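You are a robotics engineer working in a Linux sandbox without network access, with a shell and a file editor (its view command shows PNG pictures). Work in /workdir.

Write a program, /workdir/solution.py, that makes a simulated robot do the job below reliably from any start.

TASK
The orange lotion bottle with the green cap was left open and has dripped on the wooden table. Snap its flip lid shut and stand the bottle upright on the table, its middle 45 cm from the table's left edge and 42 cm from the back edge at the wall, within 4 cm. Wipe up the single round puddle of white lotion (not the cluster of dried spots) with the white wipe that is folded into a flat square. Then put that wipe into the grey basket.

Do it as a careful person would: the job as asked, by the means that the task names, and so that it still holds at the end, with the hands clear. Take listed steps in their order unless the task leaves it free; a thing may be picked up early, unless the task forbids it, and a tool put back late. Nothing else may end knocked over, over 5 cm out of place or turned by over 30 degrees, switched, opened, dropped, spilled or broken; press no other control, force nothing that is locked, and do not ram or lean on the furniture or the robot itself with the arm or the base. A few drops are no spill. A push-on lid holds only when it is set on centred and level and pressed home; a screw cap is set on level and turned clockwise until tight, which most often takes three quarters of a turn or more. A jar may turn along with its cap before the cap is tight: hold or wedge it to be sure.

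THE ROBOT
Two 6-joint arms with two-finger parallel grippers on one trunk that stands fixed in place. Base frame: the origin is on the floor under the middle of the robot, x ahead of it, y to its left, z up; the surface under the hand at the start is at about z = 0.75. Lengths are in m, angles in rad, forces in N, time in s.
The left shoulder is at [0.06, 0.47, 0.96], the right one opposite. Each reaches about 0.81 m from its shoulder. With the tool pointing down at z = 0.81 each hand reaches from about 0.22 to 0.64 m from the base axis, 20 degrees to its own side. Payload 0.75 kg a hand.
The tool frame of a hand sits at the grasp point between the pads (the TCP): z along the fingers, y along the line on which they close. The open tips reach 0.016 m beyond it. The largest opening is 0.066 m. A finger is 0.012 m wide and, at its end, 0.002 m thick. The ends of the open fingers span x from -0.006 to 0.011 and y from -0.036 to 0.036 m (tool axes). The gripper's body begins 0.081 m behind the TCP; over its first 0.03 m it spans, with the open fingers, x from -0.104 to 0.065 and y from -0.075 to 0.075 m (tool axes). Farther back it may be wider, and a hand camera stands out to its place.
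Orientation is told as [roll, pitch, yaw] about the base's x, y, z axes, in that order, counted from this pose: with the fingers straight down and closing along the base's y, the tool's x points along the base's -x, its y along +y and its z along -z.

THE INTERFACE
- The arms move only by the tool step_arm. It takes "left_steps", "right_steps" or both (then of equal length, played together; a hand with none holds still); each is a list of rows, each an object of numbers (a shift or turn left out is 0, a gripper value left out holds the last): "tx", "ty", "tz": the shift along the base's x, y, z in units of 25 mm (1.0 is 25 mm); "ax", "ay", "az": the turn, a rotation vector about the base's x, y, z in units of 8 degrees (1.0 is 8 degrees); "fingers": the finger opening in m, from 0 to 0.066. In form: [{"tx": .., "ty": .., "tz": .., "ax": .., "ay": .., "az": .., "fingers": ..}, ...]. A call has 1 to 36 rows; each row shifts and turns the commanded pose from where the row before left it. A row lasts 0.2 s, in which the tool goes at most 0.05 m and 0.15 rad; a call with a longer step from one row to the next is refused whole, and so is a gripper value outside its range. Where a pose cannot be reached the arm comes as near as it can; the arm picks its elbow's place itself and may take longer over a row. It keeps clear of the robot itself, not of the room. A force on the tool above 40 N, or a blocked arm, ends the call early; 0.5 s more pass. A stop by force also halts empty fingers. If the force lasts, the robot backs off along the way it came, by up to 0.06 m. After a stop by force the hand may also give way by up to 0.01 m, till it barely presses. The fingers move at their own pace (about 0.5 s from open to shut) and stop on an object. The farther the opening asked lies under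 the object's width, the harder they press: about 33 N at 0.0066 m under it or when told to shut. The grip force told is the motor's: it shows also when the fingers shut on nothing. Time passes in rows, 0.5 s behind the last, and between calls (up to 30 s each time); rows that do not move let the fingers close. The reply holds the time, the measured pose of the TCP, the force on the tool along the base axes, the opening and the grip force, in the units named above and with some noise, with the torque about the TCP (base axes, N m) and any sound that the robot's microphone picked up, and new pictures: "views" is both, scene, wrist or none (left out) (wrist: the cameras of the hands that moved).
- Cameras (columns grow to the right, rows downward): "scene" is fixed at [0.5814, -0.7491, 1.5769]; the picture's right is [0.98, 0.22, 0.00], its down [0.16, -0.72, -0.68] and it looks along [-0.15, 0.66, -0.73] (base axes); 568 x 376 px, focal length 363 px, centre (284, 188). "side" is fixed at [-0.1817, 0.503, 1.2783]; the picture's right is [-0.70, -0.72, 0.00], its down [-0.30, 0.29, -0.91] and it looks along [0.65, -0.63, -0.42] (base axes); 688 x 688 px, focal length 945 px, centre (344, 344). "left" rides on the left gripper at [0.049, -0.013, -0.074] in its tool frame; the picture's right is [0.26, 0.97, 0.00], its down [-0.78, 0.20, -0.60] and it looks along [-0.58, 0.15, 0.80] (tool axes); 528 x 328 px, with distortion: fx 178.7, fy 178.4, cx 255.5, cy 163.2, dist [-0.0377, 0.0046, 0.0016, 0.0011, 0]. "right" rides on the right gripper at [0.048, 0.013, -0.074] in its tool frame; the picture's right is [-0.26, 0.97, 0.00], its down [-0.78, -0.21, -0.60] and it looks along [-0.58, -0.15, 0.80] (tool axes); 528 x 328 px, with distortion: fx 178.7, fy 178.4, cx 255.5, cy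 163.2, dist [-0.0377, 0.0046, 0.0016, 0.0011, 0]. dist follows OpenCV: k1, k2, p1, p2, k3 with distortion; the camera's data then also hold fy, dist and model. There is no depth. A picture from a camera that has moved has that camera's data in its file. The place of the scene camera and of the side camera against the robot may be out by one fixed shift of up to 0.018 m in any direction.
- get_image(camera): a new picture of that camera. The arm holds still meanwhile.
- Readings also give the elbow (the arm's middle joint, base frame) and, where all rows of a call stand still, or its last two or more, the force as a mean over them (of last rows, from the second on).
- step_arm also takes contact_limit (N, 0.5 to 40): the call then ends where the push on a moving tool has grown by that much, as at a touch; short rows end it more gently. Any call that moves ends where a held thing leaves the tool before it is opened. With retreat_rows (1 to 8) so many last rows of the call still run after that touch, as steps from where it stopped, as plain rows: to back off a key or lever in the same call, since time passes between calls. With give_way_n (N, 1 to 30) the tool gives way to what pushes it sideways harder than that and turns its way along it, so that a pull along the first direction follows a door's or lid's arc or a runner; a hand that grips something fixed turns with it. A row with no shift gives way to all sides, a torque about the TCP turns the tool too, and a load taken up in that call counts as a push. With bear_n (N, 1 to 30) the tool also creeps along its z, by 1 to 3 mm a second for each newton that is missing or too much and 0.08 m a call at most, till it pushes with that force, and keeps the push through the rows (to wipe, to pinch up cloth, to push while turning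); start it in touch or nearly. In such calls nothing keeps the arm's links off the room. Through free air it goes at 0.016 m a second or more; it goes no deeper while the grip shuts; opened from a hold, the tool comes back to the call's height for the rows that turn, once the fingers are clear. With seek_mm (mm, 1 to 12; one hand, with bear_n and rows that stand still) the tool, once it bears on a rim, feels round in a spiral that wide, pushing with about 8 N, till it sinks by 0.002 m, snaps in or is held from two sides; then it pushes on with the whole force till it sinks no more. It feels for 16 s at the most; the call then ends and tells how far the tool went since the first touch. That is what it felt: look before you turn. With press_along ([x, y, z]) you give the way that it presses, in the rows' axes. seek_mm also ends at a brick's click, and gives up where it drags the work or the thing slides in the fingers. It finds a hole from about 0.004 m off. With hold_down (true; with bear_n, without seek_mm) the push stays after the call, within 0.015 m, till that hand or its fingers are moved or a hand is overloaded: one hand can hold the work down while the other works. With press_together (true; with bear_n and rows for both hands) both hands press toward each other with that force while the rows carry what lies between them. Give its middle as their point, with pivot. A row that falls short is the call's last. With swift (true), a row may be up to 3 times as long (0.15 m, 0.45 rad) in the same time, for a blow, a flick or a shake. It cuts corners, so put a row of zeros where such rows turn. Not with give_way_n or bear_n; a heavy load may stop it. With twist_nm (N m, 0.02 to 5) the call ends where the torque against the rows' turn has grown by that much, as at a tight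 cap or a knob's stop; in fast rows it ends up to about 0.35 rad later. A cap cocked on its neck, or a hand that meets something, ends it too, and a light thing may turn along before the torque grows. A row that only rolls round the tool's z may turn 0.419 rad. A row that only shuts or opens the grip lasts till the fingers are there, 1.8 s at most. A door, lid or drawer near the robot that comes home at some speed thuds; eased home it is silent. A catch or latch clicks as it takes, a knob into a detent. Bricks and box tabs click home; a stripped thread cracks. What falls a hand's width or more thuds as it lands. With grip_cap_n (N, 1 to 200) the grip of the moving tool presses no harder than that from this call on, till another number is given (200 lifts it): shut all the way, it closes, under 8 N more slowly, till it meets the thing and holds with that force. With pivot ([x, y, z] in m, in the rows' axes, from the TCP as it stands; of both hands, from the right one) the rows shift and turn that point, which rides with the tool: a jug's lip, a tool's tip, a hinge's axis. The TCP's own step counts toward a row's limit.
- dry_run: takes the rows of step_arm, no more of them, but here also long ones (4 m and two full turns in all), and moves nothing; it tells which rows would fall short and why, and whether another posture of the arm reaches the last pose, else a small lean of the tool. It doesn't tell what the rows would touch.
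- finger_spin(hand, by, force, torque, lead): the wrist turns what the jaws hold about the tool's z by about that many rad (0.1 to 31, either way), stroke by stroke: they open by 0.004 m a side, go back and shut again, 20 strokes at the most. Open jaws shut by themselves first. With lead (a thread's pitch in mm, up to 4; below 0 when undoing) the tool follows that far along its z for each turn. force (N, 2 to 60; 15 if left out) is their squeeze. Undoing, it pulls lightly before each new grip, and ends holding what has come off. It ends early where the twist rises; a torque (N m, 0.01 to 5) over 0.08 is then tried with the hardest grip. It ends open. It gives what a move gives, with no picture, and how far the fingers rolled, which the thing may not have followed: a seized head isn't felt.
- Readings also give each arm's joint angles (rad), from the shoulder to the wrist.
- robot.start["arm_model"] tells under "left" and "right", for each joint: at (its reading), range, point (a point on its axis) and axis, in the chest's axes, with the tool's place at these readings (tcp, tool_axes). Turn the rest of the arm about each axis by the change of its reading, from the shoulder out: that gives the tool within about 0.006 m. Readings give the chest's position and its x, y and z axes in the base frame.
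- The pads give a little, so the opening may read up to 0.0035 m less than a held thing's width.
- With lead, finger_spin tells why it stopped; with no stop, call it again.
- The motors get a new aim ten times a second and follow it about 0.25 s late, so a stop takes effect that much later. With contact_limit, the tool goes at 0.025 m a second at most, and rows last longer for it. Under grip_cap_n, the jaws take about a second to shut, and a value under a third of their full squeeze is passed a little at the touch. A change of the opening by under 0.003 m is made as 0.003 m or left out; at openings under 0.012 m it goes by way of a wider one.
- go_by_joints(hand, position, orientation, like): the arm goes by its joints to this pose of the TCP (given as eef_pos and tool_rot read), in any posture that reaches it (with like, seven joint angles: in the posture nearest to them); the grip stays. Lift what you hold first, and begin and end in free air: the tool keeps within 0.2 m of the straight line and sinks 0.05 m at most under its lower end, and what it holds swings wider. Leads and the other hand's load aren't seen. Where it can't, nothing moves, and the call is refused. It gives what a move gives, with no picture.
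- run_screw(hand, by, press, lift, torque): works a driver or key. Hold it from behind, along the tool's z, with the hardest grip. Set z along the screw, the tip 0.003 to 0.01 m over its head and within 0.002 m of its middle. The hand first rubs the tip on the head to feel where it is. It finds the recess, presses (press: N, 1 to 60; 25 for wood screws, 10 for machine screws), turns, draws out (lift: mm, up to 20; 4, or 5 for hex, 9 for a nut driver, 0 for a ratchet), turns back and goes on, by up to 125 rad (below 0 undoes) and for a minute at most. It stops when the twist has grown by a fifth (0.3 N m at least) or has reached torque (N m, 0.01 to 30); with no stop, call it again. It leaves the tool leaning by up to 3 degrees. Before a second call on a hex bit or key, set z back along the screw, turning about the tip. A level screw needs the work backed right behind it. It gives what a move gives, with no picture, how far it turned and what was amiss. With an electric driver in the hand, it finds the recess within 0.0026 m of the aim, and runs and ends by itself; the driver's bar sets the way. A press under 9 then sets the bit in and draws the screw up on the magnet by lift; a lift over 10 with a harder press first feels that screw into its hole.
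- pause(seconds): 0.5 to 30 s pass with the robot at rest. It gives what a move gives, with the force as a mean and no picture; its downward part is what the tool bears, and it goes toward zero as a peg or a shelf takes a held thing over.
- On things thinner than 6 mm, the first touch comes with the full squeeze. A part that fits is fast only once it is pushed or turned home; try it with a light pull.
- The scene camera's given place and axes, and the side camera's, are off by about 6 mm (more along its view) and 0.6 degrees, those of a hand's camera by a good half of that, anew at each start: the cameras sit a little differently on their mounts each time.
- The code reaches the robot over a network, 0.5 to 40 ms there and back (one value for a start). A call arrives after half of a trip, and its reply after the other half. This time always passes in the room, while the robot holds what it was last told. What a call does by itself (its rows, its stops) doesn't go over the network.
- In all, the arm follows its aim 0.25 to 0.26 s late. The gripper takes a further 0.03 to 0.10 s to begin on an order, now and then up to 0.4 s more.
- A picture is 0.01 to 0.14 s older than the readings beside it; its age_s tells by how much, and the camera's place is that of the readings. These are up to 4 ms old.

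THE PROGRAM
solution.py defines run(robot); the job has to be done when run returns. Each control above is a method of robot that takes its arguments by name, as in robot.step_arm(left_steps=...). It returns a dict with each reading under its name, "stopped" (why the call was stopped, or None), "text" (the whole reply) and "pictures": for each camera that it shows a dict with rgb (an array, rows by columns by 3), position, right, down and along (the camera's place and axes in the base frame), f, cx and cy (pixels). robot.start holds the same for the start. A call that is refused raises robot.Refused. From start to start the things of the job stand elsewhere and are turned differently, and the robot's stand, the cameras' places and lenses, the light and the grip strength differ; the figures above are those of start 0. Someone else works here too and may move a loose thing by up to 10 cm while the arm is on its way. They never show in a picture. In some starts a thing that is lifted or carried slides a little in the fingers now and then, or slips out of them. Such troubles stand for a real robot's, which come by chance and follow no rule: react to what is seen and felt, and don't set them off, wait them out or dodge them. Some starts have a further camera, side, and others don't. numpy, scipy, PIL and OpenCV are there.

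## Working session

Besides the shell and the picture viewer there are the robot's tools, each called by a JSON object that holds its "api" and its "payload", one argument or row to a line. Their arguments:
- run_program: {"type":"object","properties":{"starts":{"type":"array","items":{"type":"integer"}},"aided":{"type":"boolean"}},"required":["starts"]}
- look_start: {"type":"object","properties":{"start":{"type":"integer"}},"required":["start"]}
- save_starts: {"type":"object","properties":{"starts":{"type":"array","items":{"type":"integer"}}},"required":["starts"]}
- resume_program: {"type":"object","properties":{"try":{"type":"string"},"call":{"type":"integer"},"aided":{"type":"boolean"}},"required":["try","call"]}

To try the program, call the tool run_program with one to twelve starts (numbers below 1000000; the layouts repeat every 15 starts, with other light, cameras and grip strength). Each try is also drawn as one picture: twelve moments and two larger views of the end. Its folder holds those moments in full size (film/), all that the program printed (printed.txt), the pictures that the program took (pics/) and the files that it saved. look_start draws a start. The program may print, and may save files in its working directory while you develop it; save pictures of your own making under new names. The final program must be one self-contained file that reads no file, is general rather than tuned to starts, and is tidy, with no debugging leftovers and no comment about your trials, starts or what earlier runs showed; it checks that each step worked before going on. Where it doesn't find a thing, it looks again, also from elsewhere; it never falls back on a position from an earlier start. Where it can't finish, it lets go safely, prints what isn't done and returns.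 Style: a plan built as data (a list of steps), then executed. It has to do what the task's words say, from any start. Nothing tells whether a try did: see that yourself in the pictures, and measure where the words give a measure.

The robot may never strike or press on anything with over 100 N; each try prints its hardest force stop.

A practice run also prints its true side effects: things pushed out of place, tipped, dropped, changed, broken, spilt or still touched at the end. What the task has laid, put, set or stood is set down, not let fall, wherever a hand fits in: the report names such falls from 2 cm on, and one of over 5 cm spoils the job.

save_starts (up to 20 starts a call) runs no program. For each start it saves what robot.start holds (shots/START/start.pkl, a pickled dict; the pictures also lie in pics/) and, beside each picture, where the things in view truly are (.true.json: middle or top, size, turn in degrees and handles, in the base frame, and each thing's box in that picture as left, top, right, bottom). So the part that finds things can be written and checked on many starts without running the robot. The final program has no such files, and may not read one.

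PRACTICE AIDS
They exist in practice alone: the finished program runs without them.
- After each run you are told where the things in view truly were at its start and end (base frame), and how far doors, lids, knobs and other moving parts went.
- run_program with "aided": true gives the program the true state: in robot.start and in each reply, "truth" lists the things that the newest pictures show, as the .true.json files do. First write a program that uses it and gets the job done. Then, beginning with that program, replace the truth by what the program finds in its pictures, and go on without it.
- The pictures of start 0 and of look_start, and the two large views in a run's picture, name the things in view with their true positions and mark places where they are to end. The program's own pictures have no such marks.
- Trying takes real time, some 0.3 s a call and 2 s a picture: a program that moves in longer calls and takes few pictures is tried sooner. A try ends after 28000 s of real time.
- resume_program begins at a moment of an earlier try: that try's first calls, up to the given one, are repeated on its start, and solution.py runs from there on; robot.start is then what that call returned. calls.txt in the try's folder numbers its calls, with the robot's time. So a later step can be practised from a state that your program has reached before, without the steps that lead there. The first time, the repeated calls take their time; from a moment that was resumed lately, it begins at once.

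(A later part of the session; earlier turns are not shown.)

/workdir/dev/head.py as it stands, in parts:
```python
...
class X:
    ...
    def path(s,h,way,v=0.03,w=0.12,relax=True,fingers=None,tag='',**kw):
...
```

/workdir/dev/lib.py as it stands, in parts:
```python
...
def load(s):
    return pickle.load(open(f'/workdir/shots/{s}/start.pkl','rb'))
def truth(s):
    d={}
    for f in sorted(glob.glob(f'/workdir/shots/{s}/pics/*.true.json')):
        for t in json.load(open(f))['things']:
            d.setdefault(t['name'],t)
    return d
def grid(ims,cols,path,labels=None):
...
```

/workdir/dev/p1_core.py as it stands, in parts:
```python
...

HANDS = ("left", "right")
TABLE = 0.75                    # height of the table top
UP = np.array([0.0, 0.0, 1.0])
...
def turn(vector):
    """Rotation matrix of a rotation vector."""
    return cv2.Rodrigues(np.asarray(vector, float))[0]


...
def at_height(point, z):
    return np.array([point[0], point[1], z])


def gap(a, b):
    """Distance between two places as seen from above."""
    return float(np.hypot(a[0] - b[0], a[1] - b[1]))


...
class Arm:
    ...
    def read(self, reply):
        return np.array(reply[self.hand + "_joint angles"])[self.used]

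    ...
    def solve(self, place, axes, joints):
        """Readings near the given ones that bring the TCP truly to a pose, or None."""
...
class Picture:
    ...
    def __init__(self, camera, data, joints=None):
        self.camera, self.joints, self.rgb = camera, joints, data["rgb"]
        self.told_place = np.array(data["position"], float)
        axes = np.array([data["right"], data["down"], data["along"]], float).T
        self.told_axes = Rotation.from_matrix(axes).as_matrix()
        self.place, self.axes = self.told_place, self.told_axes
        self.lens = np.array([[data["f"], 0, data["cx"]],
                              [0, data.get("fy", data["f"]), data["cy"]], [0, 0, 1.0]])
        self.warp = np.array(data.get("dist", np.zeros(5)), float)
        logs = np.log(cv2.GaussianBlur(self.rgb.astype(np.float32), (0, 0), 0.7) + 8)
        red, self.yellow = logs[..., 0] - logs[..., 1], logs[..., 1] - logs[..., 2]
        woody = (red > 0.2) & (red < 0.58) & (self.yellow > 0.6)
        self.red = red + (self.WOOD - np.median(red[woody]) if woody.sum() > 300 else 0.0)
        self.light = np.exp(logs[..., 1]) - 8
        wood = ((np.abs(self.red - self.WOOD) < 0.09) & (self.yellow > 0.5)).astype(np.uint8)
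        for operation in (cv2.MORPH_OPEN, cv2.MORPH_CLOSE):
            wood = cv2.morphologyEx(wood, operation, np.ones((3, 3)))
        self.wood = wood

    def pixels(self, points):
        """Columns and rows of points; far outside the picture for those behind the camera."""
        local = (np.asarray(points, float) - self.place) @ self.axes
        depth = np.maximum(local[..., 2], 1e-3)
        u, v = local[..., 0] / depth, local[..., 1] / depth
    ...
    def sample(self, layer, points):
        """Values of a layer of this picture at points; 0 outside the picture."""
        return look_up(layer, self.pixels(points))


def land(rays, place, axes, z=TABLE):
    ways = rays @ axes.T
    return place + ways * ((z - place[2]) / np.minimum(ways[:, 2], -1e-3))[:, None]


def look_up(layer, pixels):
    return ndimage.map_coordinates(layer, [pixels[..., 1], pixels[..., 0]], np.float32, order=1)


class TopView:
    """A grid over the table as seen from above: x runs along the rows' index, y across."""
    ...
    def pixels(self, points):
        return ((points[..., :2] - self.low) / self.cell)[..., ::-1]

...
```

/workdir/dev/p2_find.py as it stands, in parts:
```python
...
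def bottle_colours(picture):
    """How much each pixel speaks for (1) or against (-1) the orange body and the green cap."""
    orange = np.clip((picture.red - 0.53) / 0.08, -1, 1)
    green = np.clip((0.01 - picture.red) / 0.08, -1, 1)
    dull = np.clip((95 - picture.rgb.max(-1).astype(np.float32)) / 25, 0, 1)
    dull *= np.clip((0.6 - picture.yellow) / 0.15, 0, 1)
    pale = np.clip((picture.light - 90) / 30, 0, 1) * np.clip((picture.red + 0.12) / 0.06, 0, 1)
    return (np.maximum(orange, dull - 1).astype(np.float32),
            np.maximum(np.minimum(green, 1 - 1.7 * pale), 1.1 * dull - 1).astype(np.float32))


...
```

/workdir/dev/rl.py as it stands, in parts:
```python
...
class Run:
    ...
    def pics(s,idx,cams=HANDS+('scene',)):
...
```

```bash
cd /workdir/dev; cat x3.py; cat x1.py; cat lib.py; cat rl.py; cat m1.py; cat sh.py; cat b2.py
```

```text
def run(robot):
    tap=Tap(robot); rig=Rig(tap); tap.rig=rig
    try: main(rig,tap)
    finally: tap.save()
def main(rig,tap):
    P=survey(rig); cal=rig.calibration; z=cal.errors; rad=np.radians
    tap.note('cal',[cal.matched(h) for h in HANDS],np.degrees(z[6:12]),z[3:6])
    L,R='left','right'; arm=rig.arms[L]
    def bt(b=None):
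        t=tap.truth['hand lotion bottle']; l=tap.truth['hand lotion flip lid']; tap.note('   bottle',t['centre'],t['yaw'],t['tilt'],'lid',l['now'],'' if b is None else (b.foot,round(np.degrees(b.yaw)),round(np.degrees(b.lid)),round(float(b.match),2)))
    b=find_bottle(P,LID_OPEN); bt(b); ty=tap.truth['wooden table']['top'][1]
    rad0=bearing(b.foot-arm.shoulder); flip=0 if abs(wrap(b.yaw-rad0))<np.pi/2 else np.pi; yaw=wrap(b.yaw+flip)
    T=rad(60); A=aim(yaw,T); g=b.point(0,0,0.085); pre=g-0.07*A[:,2]
    q=arm.posture(at_height(pre,1.02),A,-1)
    rig.swing(L,q)
    rig.go(L,pre,A); b=fit_bottle(rig.look(L,scene=True),b); bt(b); g=b.point(0,0,0.085)
    for d in(0.045,0.02,0): rig.go(L,g-d*A[:,2],A,stride=0.01,within=0.004 if d else 0.002)
    rig.grip(L,0.0,grip_cap_n=15)
    rig.go(L,g+0.02*UP,A,stride=0.006,within=0.005)
    w=np.array([0.33,ty+0.19,0.835]); yw=rad(-100); B=aim(yw,T)
    rig.go(L,w+0.02*UP,B,stride=0.015)
    rig.go(L,w+0.006*UP,B,stride=0.004); rig.go(L,w-0.001*UP,B,stride=0.003,tries=2,within=0.002)
    b=Bottle(at_height(rig.place(L),TABLE),wrap(yw+flip),LID_OPEN); rig.look(L,scene=True); bt(b)
    C=aim(yw+np.pi,rad(45)); low=np.array([0.007,0,TIP])
    def at(be,z): return b.point(0,be,z)-C@low
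    def tip(): 
        t=(rig.place(R)+rig.axes(R)@low-b.foot)@turn(UP*b.yaw); tap.note('      tip',(t*1000).round(1)); return t
    rig.grip(R,0.0)
    rig.travel(R,at(0.02,0.165)-0.04*heading(yw+np.pi),C); P=rig.look(R)
    rig.go(R,at(0.045,0.145),C,stride=0.01,within=0.002); P+=rig.look(R); b2=fit_bottle(P,b); bt(b2); b.foot=b2.foot
    for be,z in((0.032,0.144),(0.02,0.144),(0.008,0.144),(-0.002,0.141),(-0.008,0.140)):
        rig.go(R,at(be,z),C,stride=0.005,tries=2); tip()
    rig.look(R); bt()
    for k in range(10):
        t=tip(); rig.move(R,[(at(-0.008,t[2]-0.003),C)],stride=0.002)
        if 'click' in rig.heard: break
    tip(); rig.look(R); bt()
    rig.go(R,rig.place(R)+0.03*UP,C,within=0.01); rig.go(R,at(0,0.16)-0.05*heading(yw+np.pi),C,within=0.01)
    C2=aim(yw+np.pi,rad(65)); rig.go(R,b.point(0,0,0.135)-0.065*heading(yw+np.pi),C2,within=0.01)
    b.lid=0.1; bt(fit_bottle(rig.look(R),b,free_lid=True))
    rig.travel(R,*pose_of(PARKED[R]))
    rig.go(L,w+0.02*UP,B,stride=0.006,within=0.005)
    goal=np.array([0.58,ty+0.18,0.835]); B=aim(bearing(goal-arm.shoulder)-rad(20),T)
    rig.go(L,goal+0.02*UP,B,stride=0.015)
    rig.go(L,goal+0.006*UP,B,stride=0.004); rig.go(L,goal-0.001*UP,B,stride=0.003,tries=2,within=0.002)
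    b=Bottle(at_height(rig.place(L),TABLE),wrap(bearing(B[:,2])+flip),0.1)
    rig.grip(L,0.05); rig.go(L,goal-0.07*B[:,2],B,stride=0.01,within=0.01); bt(fit_bottle(rig.look(L,scene=True),b,free_lid=True))
def run(robot):
    tap=Tap(robot); rig=Rig(tap); tap.rig=rig
    try: main(rig,tap)
    finally: tap.save()
def main(rig,tap):
    survey(rig); cal=rig.calibration; z=cal.errors
    tap.note('cal',[cal.matched(h) for h in HANDS],np.degrees(z[18:24]),z[3:6])
    h='right'; arm=rig.arms[h]
    def wipe():
        t=tap.truth['folded wet wipe']; tap.note('   wipe',t['centre'],t['top_z'],t['lies_open']); return np.array(t['centre']),t['top_z']
    c0,_=wipe()
    for opening,force,yaw,tilt in[(0.05,4,45,8),(0.05,10,45,8),(0.06,16,45,8),(0.035,10,0,0),(0.066,10,90,0)]:
        c,_=wipe(); R=aim(np.radians(yaw),np.radians(tilt)); tap.note('TRY',opening,force,yaw,tilt)
        rig.grip(h,opening)
        p=at_height(c,0.758)-R@[0.002,0,TIP]
        if rig.place(h)[2]>0.9: rig.travel(h,p+0.04*UP,R,within=0.003)
        else: rig.go(h,p+0.04*UP,R)
        rig.look(h)
        rig.go(h,p+0.004*UP,R,stride=0.01,within=0.002)
        rig.play(h,[{'tx':0.0}]*8,bear_n=force); rig.look(h)
        rig.play(h,[{'fingers':0.0}]*3,bear_n=force); rig.look(h)
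        rig.go(h,rig.place(h)+0.05*UP,R,stride=0.01,within=0.01)
        rig.look(h,scene=True)
        c,top=wipe()
        if top>0.785: break
    else: return
    pud=c0+[-0.054,-0.137,0]
    p=at_height(pud,0.75)-R@[0.002,0,TIP]
    rig.go(h,p+[0,0.05,0.05],R); rig.look(h,scene=True)
    for k in range(3):
        rig.go(h,p+[0,0.045,0.012],R,stride=0.01,tries=1)
        rig.play(h,[{'tx':0.0}]*5,bear_n=3)
        rig.play(h,rows_for([0,-0.09,0],count=10),bear_n=3); rig.look(h)
        rig.go(h,rig.place(h)+0.06*UP,R,stride=0.01,within=0.01)
        rig.go(h,p+[0.05,0.02,0.09],R,within=0.01); rig.look(h,scene=True); wipe()
import pickle, json, numpy as np, cv2, glob, os
from PIL import Image
def load(s):
    return pickle.load(open(f'/workdir/shots/{s}/start.pkl','rb'))
def truth(s):
    d={}
    for f in sorted(glob.glob(f'/workdir/shots/{s}/pics/*.true.json')):
        for t in json.load(open(f))['things']:
            d.setdefault(t['name'],t)
    return d
def grid(ims,cols,path,labels=None):
    h=max(i.shape[0] for i in ims); w=max(i.shape[1] for i in ims)
    rows=(len(ims)+cols-1)//cols
    out=np.zeros((rows*h,cols*w,3),np.uint8)
    for k,i in enumerate(ims):
        if i.ndim==2: i=np.dstack([i]*3)
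        i=np.ascontiguousarray(i).copy()
        if labels is not None: cv2.putText(i,str(labels[k]),(4,16),cv2.FONT_HERSHEY_SIMPLEX,0.55,(0,255,255),2)
        out[k//cols*h:k//cols*h+i.shape[0],k%cols*w:k%cols*w+i.shape[1]]=i
    Image.fromarray(out).save(path)
def lastrun(k=-1): return sorted(glob.glob('/workdir/runs/*'))[k]
def rlog(run=None): return pickle.load(open((run or lastrun())+'/log.pkl','rb'))
def proj0(c,P):
    d=np.asarray(P,float)-c['position']; return np.stack([c['cx']+c['f']*(d@c['right'])/(d@c['along']),c['cy']+c['f']*(d@c['down'])/(d@c['along'])],-1)
def crop(c,P,r=0.1,size=(400,300)):
    uv=proj0(c,P); k=c['f']*r/np.linalg.norm(np.asarray(P)-c['position'])
    s=size[0]/(2*k); M=np.array([[s,0,size[0]/2-s*uv[0]],[0,s,size[1]/2-s*uv[1]]])
    return cv2.warpAffine(c['rgb'],M,size,flags=cv2.INTER_CUBIC)
# rebuilds pictures of a logged run, with the calibration the run had
from lib import *
import sys
for f in('p1_core.py','p2_find.py'):
    if os.path.exists('/workdir/dev/'+f): exec(open('/workdir/dev/'+f).read())
np.set_printoptions(precision=4,suppress=True,linewidth=200)
class Run:
    def __init__(s,name):
        s.dir=sorted(glob.glob(f'/workdir/runs/{name}*'))[0]; s.L=rlog(s.dir); st=s.L[0]
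        s.arms={h:Arm(st,h) for h in HANDS}; s.cal=Calibration(s.arms,st)
        e=[r['errors'] for r in s.L if 'errors' in r]
        if e: s.cal.errors=e[-1]
        for h,a in s.arms.items(): a.offsets=s.cal.part(s.cal.errors,h)[:6]
    def pics(s,idx,cams=HANDS+('scene',)):
        out=[]
        for i in idx:
            if i>=len(s.L): break
            r=s.L[i]
            for n,d in (r.get('pictures') or {}).items():
                if n in cams:
                    p=s.cal.correct(Picture(n,d,s.arms[n].read(r) if n in HANDS else None)); p.i=i; out.append(p)
        return out
def zoom(p,P,r=0.08,size=360,layer=None):
    uv=p.pixels(np.array(P,float)); k=p.lens[0,0]*r/((np.asarray(P)-p.place)@p.axes[:,2]); s=size/(2*abs(k))
    M=np.array([[s,0,size/2-s*uv[0]],[0,s,size/2-s*uv[1]]])
    return cv2.warpAffine(p.rgb if layer is None else layer,M,(size,size),flags=cv2.INTER_LINEAR),(lambda q:np.asarray(q)@M[:,:2].T+M[:,2])
from rl import *
ims=[]
for name in('009_start9','009_start13'):
    R=Run(name); P=R.pics(range(24))
    for z in(0.752,0.82):
        V=TopView((0.1,-0.8),(1.1,0.65),0.003,z)
        wood=np.array([p.sample(p.wood.astype(np.float32),V.points) for p in P])
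        w=np.array([p.sample(np.ones_like(p.light),V.points)*(p.sample(p.light,V.points)>35)/((V.points-p.place)**2).sum(-1)**2 for p in P])
        rgb=np.array([np.dstack([p.sample(p.rgb[...,k].astype(np.float32),V.points) for k in range(3)]) for p in P])
        im=((rgb*w[...,None]).sum(0)/np.maximum(w.sum(0),1e-6)[...,None]).astype(np.uint8)
        if z<0.8: ims.append(im[::-1,::-1])
        ims.append(np.clip(wood.sum(0)*60,0,255).astype(np.uint8)[::-1,::-1])
grid(ims,3,'../view/a.png')
# platform: front edge foot and top from wood limits in views from different sides
for name in('009_start9','009_start13'):
    R=Run(name)
    for p in R.pics(range(24)):
        xs=np.arange(0.05,0.3,0.001); out=[]
        for y in(-0.25,-0.1,0.05,0.2,0.35):
            pts=np.c_[xs,np.full_like(xs,y),np.full_like(xs,0.75)]; w=p.sample(p.wood.astype(np.float32),pts)>0.5; v=p.sample(np.ones_like(p.light),pts)>0.5
            if w[-20:].all() and not w.all():
                k=np.nonzero(~w)[0][-1]
                if v[k-5]: out.append(round(xs[k],3))
        if out: print(name,p.i,p.camera,p.place.round(2),out)
from lib import *
import sys
run=sorted(glob.glob(f'/workdir/runs/{sys.argv[1]}*'))[0]; L=rlog(run); a=int(sys.argv[2]); b=int(sys.argv[3]) if len(sys.argv)>3 else 9999; cams=sys.argv[4].split(',') if len(sys.argv)>4 else None
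ims=[];lab=[]
for i,r in enumerate(L):
    if a<=i<=b:
        for n,c in (r.get('pictures') or {}).items():
            if n!='side' and (cams is None or n in cams) or (cams and n in cams):
                im=c['rgb']; ims.append(cv2.resize(im,(528,328)) if n!='scene' else im[24:352,20:548]); lab.append(f'{i} {n}')
print(len(ims)); grid(ims[:16],3 if len(ims)<=12 else 4,'../view/a.png',lab)
from rl import *
import time
def draw(p,b,r=0.1,size=300):
    im,f=zoom(p,b.point(0,0,0.075),r,size); im=(255*(im/255.)**0.7).astype(np.uint8)
    o,g=bottle_colours(p); ev=np.dstack([o,g,0*o]); ev=zoom(p,b.point(0,0,0.075),r,size,(ev*127+128).astype(np.uint8))[0]
    for part in b.parts():
        for I in(im,ev): cv2.polylines(I,[cv2.convexHull((f(p.pixels(part))*16).astype(np.int32))],True,(0,0,255),1,cv2.LINE_AA,4)
    return [im,ev]
if __name__=='__main__':
    R=Run('008'); P=R.pics(range(30)); t=time.time(); b=find_bottle(P,LID_OPEN); print(b,np.degrees(b.yaw),time.time()-t)
    ims=[]
    for p in P:
        if p.i in(4,14,16,23,29): ims+=draw(p,b)
    P=R.pics([45,50,54]); b=fit_bottle(P,Bottle(np.array([0.404,0.067,0.75]),np.radians(-85),LID_OPEN)); print(b,np.degrees(b.yaw))
    for p in P:
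        if p.i in(45,50,54) and p.camera!='scene' or p.i==54: ims+=draw(p,b,0.08)
    P=R.pics([74]); b.lid=0.1; b=fit_bottle(P,b,free_lid=True); print(b,np.degrees(b.yaw),np.degrees(b.lid))
    for p in P: ims+=draw(p,b,0.08)
    grid(ims,6,'../view/a.png')
```

View /workdir/view/a.png

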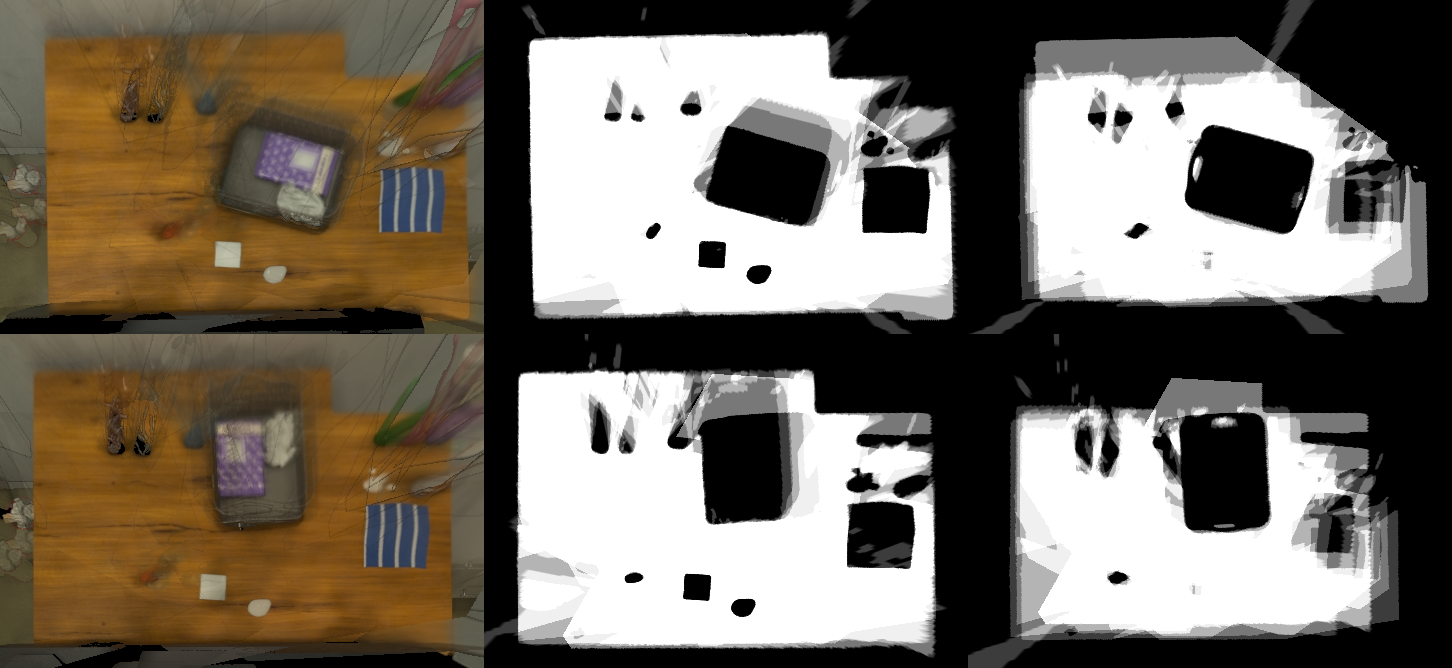

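View /workdir/start0/pics/000_scene.png

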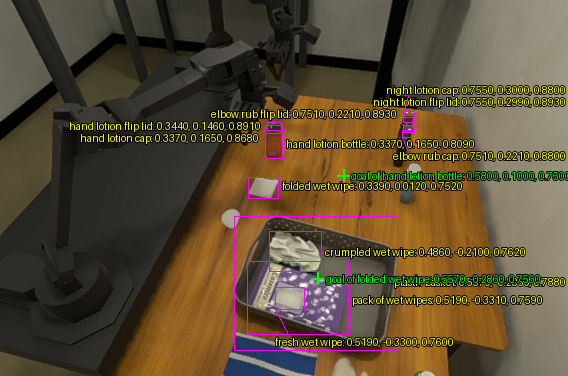

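```bash
cd /workdir/dev; python -c "
from lib import *
t=truth(0)
for k,v in t.items(): print(k,{a:b for a,b in v.items() if a not in('name','box')})
print()
for s in range(15):
    t=truth(s); b=t.get('grey basket') or [v for k,v in t.items() if 'basket' in k][0]
    print(s,t['wooden table']['top'],t['wooden table'].get('yaw'),'basket',b.get('centre'),b.get('yaw'),'bottle',t['hand lotion bottle']['centre'][:2],t['hand lotion bottle']['yaw'],'wipe',t['folded wet wipe']['centre'][:2])
"; ls /workdir/runs
```

```text
hand lotion flip lid {'centre': [0.344, 0.146, 0.891], 'handles': [[0.344, 0.145, 0.905]], 'moves': 'turns', 'axis': [0.95, 0.32, 0.0], 'pivot': [0.342, 0.151, 0.877], 'now': 100.0, 'shut_open': [0.0, 150.0]}
hand lotion bottle {'centre': [0.337, 0.165, 0.809], 'size': [0.055, 0.031, 0.119], 'yaw': -161.0, 'tilt': 0, 'foot_top_z': [0.75, 0.869]}
wooden table {'top': [0.498, -0.08, 0.75], 'size': [1.24, 0.725], 'yaw': -90.0}
folded wet wipe {'centre': [0.339, 0.012, 0.752], 'corners': [[0.38, 0.045, 0.754], [0.305, 0.05, 0.75], [0.301, -0.025, 0.75], [0.375, -0.03, 0.753]], 'top_z': 0.758, 'own_corners': [[0.306, 0.05, 0.75], [0.305, 0.05, 0.75], [0.306, 0.049, 0.751], [0.307, 0.05, 0.751]], 'lies_open': 0.27}
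plastic basket {'centre': [0.557, -0.286, 0.788], 'size': [0.264, 0.351, 0.077], 'yaw': -96.0, 'tilt': 0, 'foot_top_z': [0.75, 0.827]}
hand lotion cap {'centre': [0.337, 0.165, 0.868], 'size': [0.054, 0.028, 0.016], 'yaw': -161.0, 'tilt': 0, 'foot_top_z': [0.86, 0.877]}
crumpled wet wipe {'centre': [0.486, -0.21, 0.762], 'corners': [[0.545, -0.189, 0.753], [0.425, -0.165, 0.779], [0.425, -0.234, 0.759], [0.542, -0.257, 0.769]], 'top_z': 0.779, 'own_corners': [[0.425, -0.165, 0.779], [0.448, -0.244, 0.753], [0.516, -0.268, 0.771], [0.516, -0.17, 0.753]], 'lies_open': 0.53}
fresh wet wipe {'centre': [0.519, -0.33, 0.76], 'corners': [[0.598, -0.291, 0.759], [0.449, -0.275, 0.759], [0.439, -0.368, 0.759], [0.588, -0.384, 0.759]], 'top_z': 0.76, 'own_corners': [[0.446, -0.303, 0.76], [0.442, -0.34, 0.76], [0.591, -0.356, 0.76], [0.595, -0.319, 0.76]], 'lies_open': 0.66}
pack of wet wipes {'centre': [0.519, -0.331, 0.759], 'corners': [[0.636, -0.275, 0.76], [0.416, -0.252, 0.76], [0.402, -0.384, 0.76], [0.621, -0.408, 0.76]], 'top_z': 0.768}
elbow rub flip lid {'centre': [0.751, 0.221, 0.893], 'handles': [[0.736, 0.222, 0.892]], 'moves': 'turns', 'axis': [0.07, 1.0, 0.0], 'pivot': [0.766, 0.22, 0.89], 'now': -0.0, 'shut_open': [0.0, 150.0]}
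elbow rub cap {'centre': [0.751, 0.221, 0.88], 'size': [0.031, 0.03, 0.018], 'yaw': -94.0, 'tilt': 0, 'foot_top_z': [0.871, 0.89]}
night lotion flip lid {'centre': [0.755, 0.299, 0.893], 'handles': [[0.74, 0.298, 0.892]], 'moves': 'turns', 'axis': [-0.07, 1.0, 0.0], 'pivot': [0.77, 0.301, 0.89], 'now': -0.0, 'shut_open': [0.0, 150.0]}
night lotion cap {'centre': [0.755, 0.3, 0.88], 'size': [0.031, 0.03, 0.018], 'yaw': -86.0, 'tilt': 0, 'foot_top_z': [0.871, 0.89]}

0 [0.498, -0.08, 0.75] -90.0 basket [0.557, -0.286, 0.788] -96.0 bottle [0.337, 0.165] -161.0 wipe [0.339, 0.012]
1 [0.498, -0.13, 0.75] -90.0 basket [0.569, -0.287, 0.788] -13.0 bottle [0.38, 0.108] 138.0 wipe [0.339, -0.038]
2 [0.498, -0.13, 0.75] -90.0 basket [0.602, -0.202, 0.788] -82.0 bottle [0.45, 0.085] -90.0 wipe [0.339, -0.038]
3 [0.497, -0.18, 0.75] -90.0 basket [0.556, -0.242, 0.788] -165.0 bottle [0.371, 0.013] 1.0 wipe [0.339, -0.088]
4 [0.498, -0.08, 0.75] -90.0 basket [0.653, -0.189, 0.788] -57.0 bottle [0.465, 0.117] -69.0 wipe [0.339, 0.012]
5 [0.497, -0.18, 0.75] -90.0 basket [0.724, -0.344, 0.788] -85.0 bottle [0.355, 0.079] -25.0 wipe [0.339, -0.088]
6 [0.498, -0.13, 0.75] -90.0 basket [0.66, -0.251, 0.788] -98.0 bottle [0.371, 0.079] 2.0 wipe [0.339, -0.038]
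7 [0.498, -0.08, 0.75] -90.0 basket [0.679, -0.207, 0.788] -142.0 bottle [0.325, 0.178] 65.0 wipe [0.339, 0.012]
8 [0.498, -0.18, 0.75] -90.0 basket [0.623, -0.259, 0.788] 77.0 bottle [0.494, 0.032] 142.0 wipe [0.339, -0.088]
9 [0.498, -0.13, 0.75] -90.0 basket [0.565, -0.202, 0.788] -17.0 bottle [0.414, 0.133] -34.0 wipe [0.339, -0.038]
10 [0.497, -0.13, 0.75] -90.0 basket [0.506, -0.286, 0.788] -175.0 bottle [0.319, 0.066] 85.0 wipe [0.339, -0.038]
11 [0.497, -0.08, 0.75] -90.0 basket [0.545, -0.179, 0.788] -11.0 bottle [0.476, 0.179] 115.0 wipe [0.339, 0.012]
12 [0.497, -0.13, 0.75] -90.0 basket [0.63, -0.226, 0.788] 101.0 bottle [0.515, 0.112] 3.0 wipe [0.339, -0.038]
13 [0.497, -0.08, 0.75] -90.0 basket [0.687, -0.125, 0.788] 93.0 bottle [0.368, 0.2] -82.0 wipe [0.339, 0.012]
14 [0.498, -0.08, 0.75] -90.0 basket [0.68, -0.225, 0.788] 53.0 bottle [0.37, 0.154] -54.0 wipe [0.339, 0.012]
002_start0
003_start2
004_start0
005_start9
006_start13
006_start16
006_start8
006_start9
007_start9
008_start9
009_start13
009_start9
```

```bash
cd /workdir/dev; rm -f cal*.pkl reg*.pkl; cat > m2.py <<'E'
from rl import *
for name,s in(('009_start9',9),('009_start13',13)):
    R=Run(name); T=truth(s); w=np.array(T['folded wet wipe']['centre']); b=np.array(T['plastic basket']['centre']); 
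    for p in R.pics(range(24)):
        ref=np.median(p.light[p.wood>0]); out=f'{p.i:2d} {p.camera:5s} ref {ref:4.0f} y {np.median(p.yellow[p.wood>0]):.2f} '
        for n,q in(('wipe',w),('pud',w+[-0.054,-0.137,0]),('pack',np.array(T['pack of wet wipes']['centre'])),('crum',np.array(T['crumpled wet wipe']['centre']))):
            v=[float(p.sample(l,q[None])[0]) for l in(p.light,p.red,p.yellow)]
            out+=f'| {n} {v[0]/ref:.2f} {v[1]:5.2f} {v[2]:5.2f} ' if v[0] else '|'+' '*22
        print(out)
E
python m2.py
python - <<'E'
import sys; sys.path.insert(0,'/workdir/dev')
from lib import *
ims=[];lab=[]
for s in range(20):
    c=load(s)['pictures']['scene']; ims.append(cv2.resize(c['rgb'][60:,130:],None,fx=0.85,fy=0.85,interpolation=cv2.INTER_AREA)); lab.append(s)
grid(ims,5,'/workdir/view/a.png',lab)
E
```

```text
 0 scene ref   89 y 0.89 | wipe 1.93  0.02  0.14 | pud 1.72  0.05  0.16 | pack 2.05  0.02  0.13 | crum 2.02  0.02  0.14 
 0 right ref   80 y 0.96 | wipe 2.17  0.02  0.12 | pud 1.83  0.04  0.15 | pack 2.17  0.03  0.08 | crum 1.38  0.02  0.12 
 0 left  ref   83 y 0.88 | wipe 2.18  0.02  0.11 |                      | pack 0.15  0.13  0.23 |                      
 2 right ref   85 y 0.92 | wipe 2.24  0.02  0.12 | pud 1.88  0.05  0.15 | pack 2.18  0.03  0.08 | crum 1.57  0.02  0.14 
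 4 right ref   73 y 0.96 |                      |                      |                      |                      
 6 right ref   82 y 0.99 |                      |                      | pack 2.11  0.01  0.12 | crum 2.09  0.01  0.12 
 8 right ref   86 y 0.96 | wipe 2.19  0.02  0.12 | pud 1.82  0.04  0.15 | pack 2.09  0.03  0.06 | crum 1.64  0.02  0.14 
10 right ref   83 y 0.92 | wipe 0.20  0.13  0.24 | pud 1.80  0.05  0.15 | pack 2.12  0.03  0.07 | crum 1.77  0.01  0.14 
12 left  ref   95 y 0.94 | wipe 2.21  0.01  0.12 | pud 0.21  0.26  0.37 | pack 1.86  0.06 -0.00 | crum 0.05  0.18  0.10 
14 left  ref   85 y 0.95 | wipe 2.32  0.01  0.12 | pud 1.93  0.04  0.15 | pack 2.03  0.05  0.01 | crum 1.64  0.04  0.12 
16 left  ref  100 y 0.92 | wipe 2.30  0.01  0.12 | pud 1.84  0.05  0.14 | pack 2.08  0.04  0.05 | crum 1.85  0.01  0.13 
18 left  ref   95 y 0.90 |                      |                      |                      |                      
20 left  ref  108 y 0.86 |                      |                      |                      |                      
22 left  ref  100 y 0.86 |                      |                      |                      |                      
23 scene ref   90 y 0.90 | wipe 2.13  0.02  0.14 | pud 1.72  0.05  0.16 | pack 2.02  0.02  0.13 | crum 1.99  0.02  0.13 Traceback (most recent call last):
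  File "/workdir/dev/m2.py", line 6, in <module>
    for n,q in(('wipe',w),('pud',w+[-0.054,-0.137,0]),('pack',np.array(T['pack of wet wipes']['centre'])),('crum',np.array(T['crumpled wet wipe']['centre']))):
                                                                                                                           ~^^^^^^^^^^^^^^^^^^^^^
KeyError: 'crumpled wet wipe'
```

View /workdir/view/a.png

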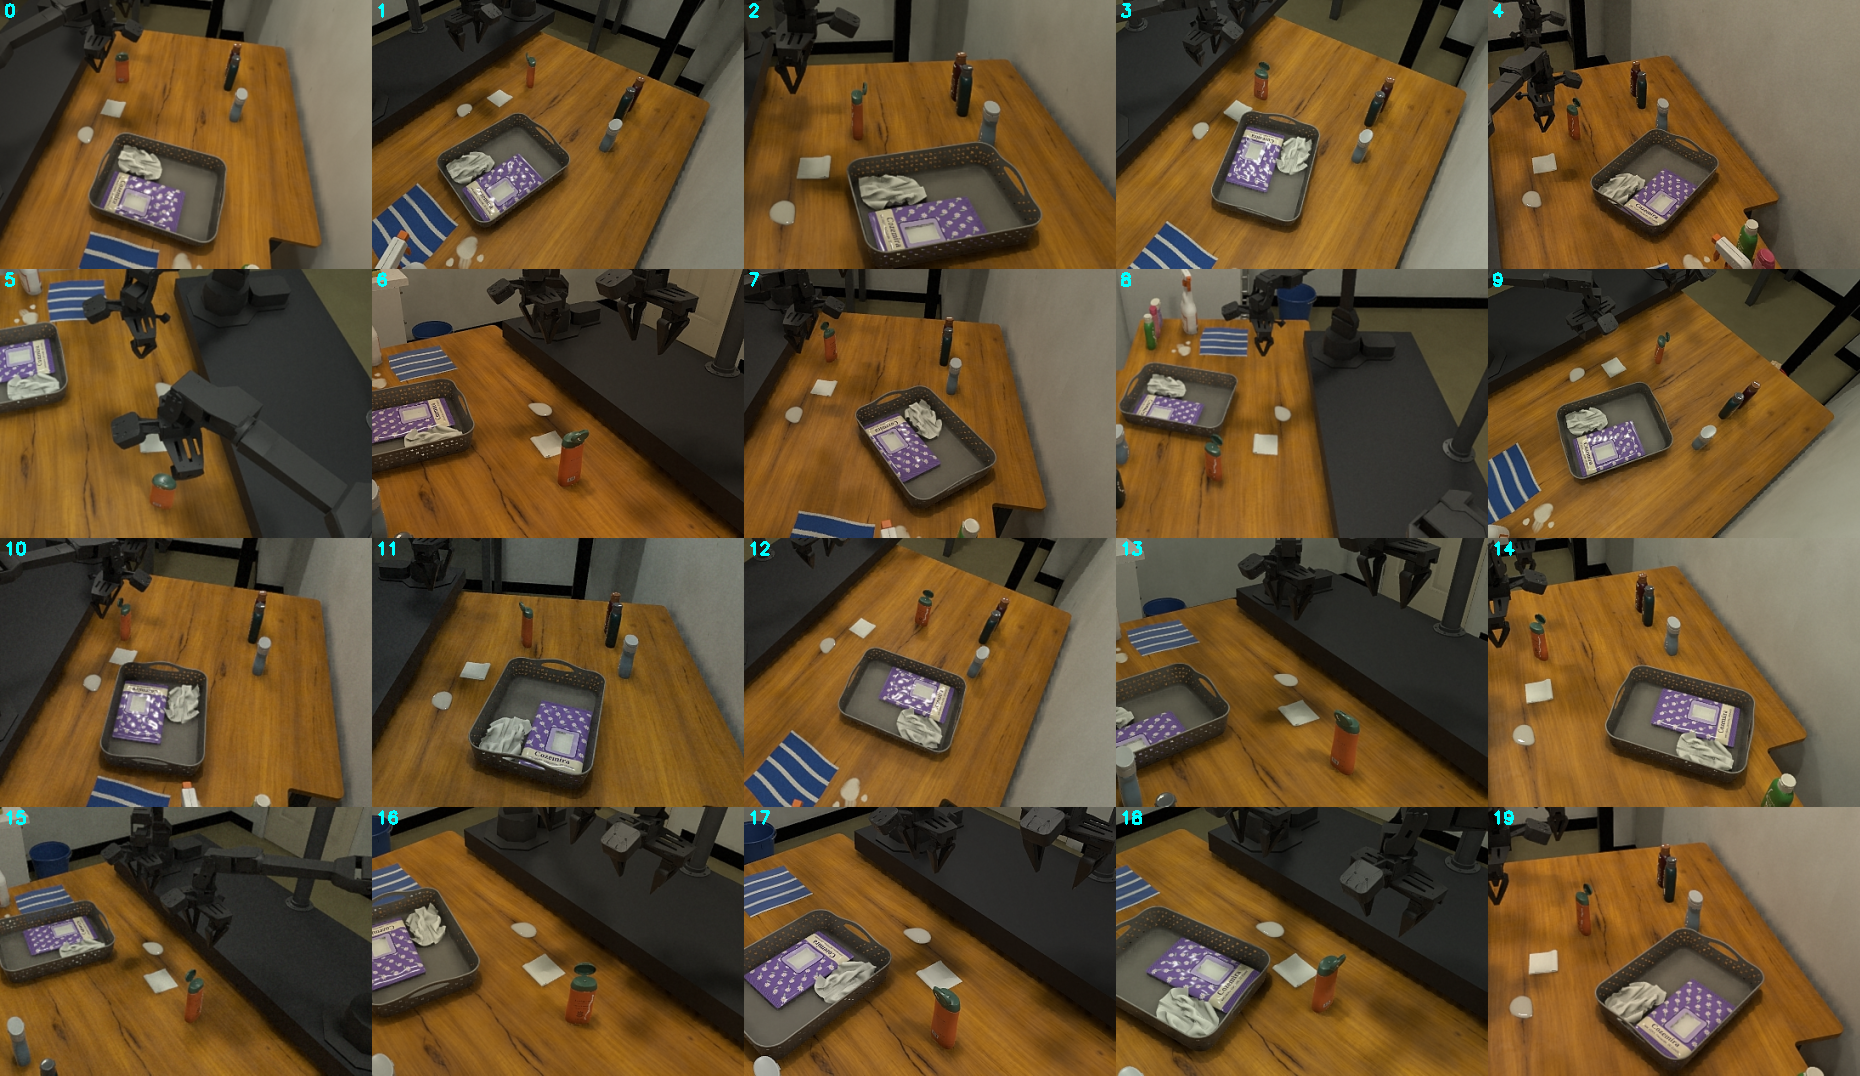

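```bash
cd /workdir/dev; python - <<'E'
import re
s=open('p1_core.py').read()
s=s.replace('''        self.wood = wood

''','''        self.wood = wood
        self.light /= np.median(self.light[wood > 0]) if wood.any() else 90.0
        self.lit = self.light > 0.42    # the robot is darker than this
        self.white = (self.light > 1.25) & (self.yellow < 0.45) & (np.abs(self.red) < 0.2)

''')
s=s.replace('''        """Values of a layer of this picture at points; 0 outside the picture."""
        return look_up(layer, self.pixels(points))
''','''        """Values of a layer of this picture at points; 0 outside the picture."""
        return look_up(layer.astype(np.float32), self.pixels(points))

    def sharpness(self, points):
        """Pixels to the square metre on level ground at points."""
        ways = points - self.place
        return self.lens[0, 0] ** 2 * np.abs(ways[..., 2]) / np.linalg.norm(ways, axis=-1) ** 3
''')
open('p1_core.py','w').write(s)
s=open('p2_find.py').read()
s=s.replace("np.clip((picture.light - 90) / 30, 0, 1)","np.clip((picture.light - 1) / 0.33, 0, 1)")
open('p2_find.py','w').write(s)
E
cat > p2b_find.py <<'E'


# ---------------------------------------------------------------- finding the other things

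BASKET_HALF = np.array([0.1755, 0.132])
BASKET_RIM = TABLE + 0.077
BASKET_FLOOR = TABLE + 0.006
WIPE_SIDE = 0.075


@dataclass
class Box:
    """Something that stands on the table and has to be kept clear of."""
    centre: np.ndarray
    yaw: float
    half: np.ndarray
    top: float

    def outside(self, points):
        """How far points lie outside its outline, seen from above; negative within it."""
        beyond = np.abs(((points - self.centre) @ turn(UP * self.yaw))[..., :2]) - self.half
        return np.linalg.norm(np.maximum(beyond, 0), axis=-1) + np.minimum(beyond.max(-1), 0)

    def clearance(self, points):
        return float(np.maximum(self.outside(points), points[..., 2] - self.top).min())


@dataclass
class Patch:
    """Something white that lies flat on the wood."""
    points: np.ndarray
    area: float
    sides: tuple        # of the smallest rectangle round it, the shorter one first
    yaw: float

    @property
    def centre(self):
        return self.points.mean(0)

    @property
    def fill(self):
        return self.area / (self.sides[0] * self.sides[1])


def vote(pictures, points, yes, no):
    """The share of the views that say yes at points, the sharper views weighing more."""
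    ayes = noes = 0
    for picture in pictures:
        weight = picture.sharpness(points)
        ayes = ayes + weight * picture.sample(yes(picture), points)
        noes = noes + weight * picture.sample(no(picture), points)
    return ayes / (ayes + noes + 100)


def fit_edge(along, across):
    """Slope and offset of the line that most samples lie on, or None if few of them do."""
    if len(along) < 20:
        return None
    lines = [np.polyfit(along[[i, j]], across[[i, j]], 1)
             for i in range(0, len(along), 4) for j in range(i + 12, len(along), 4)]
    near = max((np.abs(np.polyval(line, along) - across) < 0.005 for line in lines), key=np.sum)
    return np.polyfit(along[near], across[near], 1) if near.mean() > 0.35 else None


def find_goal(pictures):
    """The place at the given distances from the table's left and back edges, or None."""
    view = TopView((0.2, -0.3), (1.3, 0.9), 0.003)
    wood = vote(pictures, view.points, lambda p: p.wood, lambda p: p.lit & (p.wood == 0)) > 0.5
    labels = ndimage.label(ndimage.binary_opening(wood, iterations=2))[0]
    if not labels.any():
        return None
    table = labels == np.bincount(labels[labels > 0]).argmax()
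    x, y = view.points[:, 0, 0], view.points[0, :, 1]
    leftmost = np.where(table, y, -np.inf).max(1) + view.cell / 2
    hindmost = np.where(table, x[:, None], -np.inf).max(0) + view.cell / 2
    rows = np.isfinite(leftmost)
    left = fit_edge(x[rows], leftmost[rows])
    if left is None:
        return None
    columns = np.isfinite(hindmost) & (y > np.polyval(left, 0.8) - 0.55)
    back = fit_edge(y[columns], hindmost[columns])
    if back is None or abs(left[0] + back[0]) > 0.08:
        return None
    offsets = [left[1] - FROM_LEFT * np.hypot(1, left[0]), back[1] - FROM_BACK * np.hypot(1, back[0])]
    return np.r_[np.linalg.solve([[-left[0], 1], [1, -back[0]]], offsets), TABLE]


def find_basket(pictures):
    """The basket: the place where its rim hides the wood from all cameras. Or None."""
    view = TopView((0.1, -0.75), (1.1, 0.35), 0.005, BASKET_RIM - 0.005)
    wood = np.minimum(sum(p.sample(p.wood, view.points) for p in pictures), 1)
    offsets = TopView((-0.25, -0.25), (0.251, 0.251), view.cell).points
    best = (0.0, None)
    for yaw in np.radians(np.arange(0, 180, 3)):
        outside = Box(np.zeros(3), yaw, BASKET_HALF - 0.02, 0).outside(offsets) - 0.02
        border, inner = (outside > 0) & (outside < 0.015), (outside < 0) & (outside > -0.06)
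        score = cv2.filter2D(wood, -1, border / border.sum() - 2.0 * inner / inner.sum(),
                             borderType=cv2.BORDER_CONSTANT)
        if score.max() > best[0]:
            centre = view.points[np.unravel_index(score.argmax(), score.shape)]
            best = (score.max(), Box(at_height(centre, TABLE), yaw, BASKET_HALF, BASKET_RIM))
    return best[1] if best[0] > 0.3 else None


def bare_floor(pictures, basket):
    """Places on the basket's floor, and how far each is from the walls and from what lies in it."""
    view = TopView(basket.centre[:2] - 0.22, basket.centre[:2] + 0.22, 0.005, BASKET_FLOOR + 0.008)
    taken = vote(pictures, view.points, lambda p: p.white | (p.yellow < -0.05),
                 lambda p: p.lit & ~p.white & (p.yellow >= -0.05)) > 0.4
    taken = ndimage.binary_closing(taken, iterations=3)
    room = ndimage.distance_transform_edt(~taken & (basket.outside(view.points) < -0.025))
    return view.points[room > 0], room[room > 0] * view.cell


def find_patches(pictures, basket):
    """The white patches on the wood outside the basket."""
    view = TopView((0.16, -0.75), (0.85, 0.5), 0.002, TABLE + 0.002)
    white = vote(pictures, view.points, lambda p: p.white, lambda p: p.wood) > 0.5
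    white = ndimage.binary_opening(white & (basket.outside(view.points) > -0.01))
    labels, count = ndimage.label(ndimage.binary_fill_holes(white))
    patches = []
    for label in range(1, count + 1):
        points = view.points[labels == label]
        _, sides, degrees = cv2.minAreaRect(points[:, :2].astype(np.float32))
        patches.append(Patch(points, len(points) * view.cell ** 2,
                             tuple(np.sort(sides) + view.cell), np.radians(degrees)))
    return patches


def pick_wipe(patches):
    """The patch that is a square of the folded wipe's size, or None."""
    def oddness(patch):
        return np.abs(np.array(patch.sides) / WIPE_SIDE - 1).max() + 2 * (1 - patch.fill)

    return min((patch for patch in patches if oddness(patch) < 0.55), key=oddness, default=None)


def pick_puddle(patches, wipe):
    """The round patch that lies by itself, not in a cluster, or None."""
    others = [patch for patch in patches if patch is not wipe]

    def company(patch):
        return sum(gap(other.centre, patch.centre) < 0.11 and other.area > 5e-5
                   for other in others if other is not patch)

    rounds = [patch for patch in others if 0.0008 < patch.area < 0.007 and company(patch) < 2
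              and patch.sides[0] > 0.6 * patch.sides[1] and 0.68 < patch.fill < 0.9]
    return min(rounds, key=lambda patch: (company(patch), -patch.area), default=None)
E
python - <<'E'
s=open('/workdir/dev/p1_core.py').read()
s=s.replace('''HANDS = ("left", "right")
''','''FROM_LEFT, FROM_BACK = 0.45, 0.42   # the bottle's place, from the table's edges
HANDS = ("left", "right")
''')
open('/workdir/dev/p1_core.py','w').write(s)
s=open('/workdir/dev/rl.py').read()
s=s.replace("('p1_core.py','p2_find.py')","('p1_core.py','p2_find.py','p2b_find.py')")
open('/workdir/dev/rl.py','w').write(s)
E
cat > m3.py <<'E'
from rl import *
import time
ims=[];lab=[]
for name in sys.argv[1:]:
    s=int(name.split('start')[1]); R=Run(name); T=truth(s%15); P=R.pics(range(24)); t=time.time()
    ty=T['wooden table']['top'][1]; g=find_goal(P); B=find_basket(P); pa=find_patches(P,B); w=pick_wipe(pa); pu=pick_puddle(pa,w)
    print(name,'goal',None if g is None else (g-[0.58,ty+0.17,0.75])[:2].round(3),'basket',(B.centre-T['plastic basket']['centre'])[:2].round(3),round((np.degrees(B.yaw)-T['plastic basket']['yaw'])%180-90),
      'wipe',w and ((w.centre-T['folded wet wipe']['centre'])[:2].round(3),np.round(w.sides,3),round(w.fill,2)),'pud',pu and ((pu.centre-[0,ty,0])[:2].round(3),np.round(pu.sides,3),round(pu.fill,2)),round(time.time()-t,1))
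    print('     others',[((p.centre-[0,ty,0])[:2].round(2).tolist(),round(p.area*1e4,1),round(float(p.fill),2)) for p in pa if p is not w and p is not pu and p.area>2e-4])
    V=TopView((0.15,-0.75),(1.05,0.6),0.003)
    ww=np.array([p.sample(p.lit,V.points)*p.sharpness(V.points)**2 for p in P]); rgb=np.array([np.dstack([p.sample(p.rgb[...,k],V.points) for k in range(3)]) for p in P])
    im=((rgb*ww[...,None]).sum(0)/np.maximum(ww.sum(0),1e-6)[...,None]).astype(np.uint8)
    im[np.abs(B.outside(V.points))<0.002]=(0,255,0)
    for p in pa:
        uv=np.rint(V.pixels(p.points)).astype(int); im[uv[:,1],uv[:,0]]=(0,255,255) if p is w else (255,255,0) if p is pu else (255,0,0)
    pts,room=bare_floor(P,B); uv=np.rint(V.pixels(pts[room>0.03])).astype(int); im[uv[:,1],uv[:,0]]=(0,0,255)
    if g is not None: cv2.circle(im,tuple(np.rint(V.pixels(g)).astype(int).tolist()),4,(255,0,255),-1)
    ims.append(im[::-1,::-1]); lab.append(name)
grid(ims,4,'../view/a.png',lab)
E
python m3.py 009_start9 009_start13 007_start9 008_start9
```

```text
009_start9 goal [-0.005  0.02 ] basket [-0.005  0.012] 2 wipe (array([-0.002,  0.004]), array([0.08 , 0.082]), np.float64(0.94)) pud (array([ 0.278, -0.044]), array([0.056, 0.074]), np.float64(0.75)) 1.5
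     others [([0.51, -0.46], 368.6, 0.62), ([0.55, -0.61], 7.6, 0.63), ([0.66, -0.39], 30.1, 0.7), ([0.65, -0.44], 3.1, 0.79), ([0.65, -0.2], 2.6, 0.6), ([0.66, -0.58], 4.3, 0.58), ([0.7, -0.38], 2.5, 0.78), ([0.72, -0.61], 3.9, 0.58)]
009_start13 goal [-0.016  0.009] basket [-0.002  0.005] 0 wipe (array([ 0.002, -0.001]), array([0.08 , 0.082]), np.float64(0.94)) pud (array([ 0.281, -0.047]), array([0.056, 0.072]), np.float64(0.77)) 1.2
     others [([0.5, -0.45], 340.3, 0.86), ([0.55, -0.65], 136.9, 0.74), ([0.64, -0.56], 28.7, 0.68), ([0.65, -0.4], 35.4, 0.68), ([0.69, -0.39], 2.4, 0.74), ([0.75, -0.65], 23.8, 0.6), ([0.8, -0.17], 20.6, 0.66)]
007_start9 goal [-0.004  0.02 ] basket [0.    0.007] 2 wipe (array([-0.002,  0.004]), array([0.081, 0.082]), np.float64(0.93)) pud (array([ 0.278, -0.045]), array([0.056, 0.074]), np.float64(0.76)) 1.2
     others [([0.51, -0.47], 364.1, 0.62), ([0.55, -0.61], 6.3, 0.58), ([0.66, -0.39], 30.4, 0.69), ([0.65, -0.44], 3.0, 0.77), ([0.65, -0.57], 4.7, 0.54), ([0.68, -0.61], 4.4, 0.62), ([0.7, -0.38], 2.4, 0.78), ([0.72, -0.61], 3.1, 0.59)]
008_start9 goal [-0.005  0.019] basket [-0.005  0.012] 2 wipe (array([-0.002,  0.004]), array([0.081, 0.081]), np.float64(0.94)) pud (array([ 0.278, -0.045]), array([0.054, 0.072]), np.float64(0.8)) 1.1
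     others [([0.51, -0.47], 370.0, 0.62), ([0.55, -0.61], 7.3, 0.61), ([0.66, -0.39], 30.5, 0.69), ([0.65, -0.44], 3.2, 0.76), ([0.65, -0.57], 5.8, 0.53), ([0.65, -0.2], 2.4, 0.7), ([0.67, -0.61], 4.0, 0.63), ([0.7, -0.38], 2.4, 0.75), ([0.72, -0.61], 3.7, 0.59)]
```

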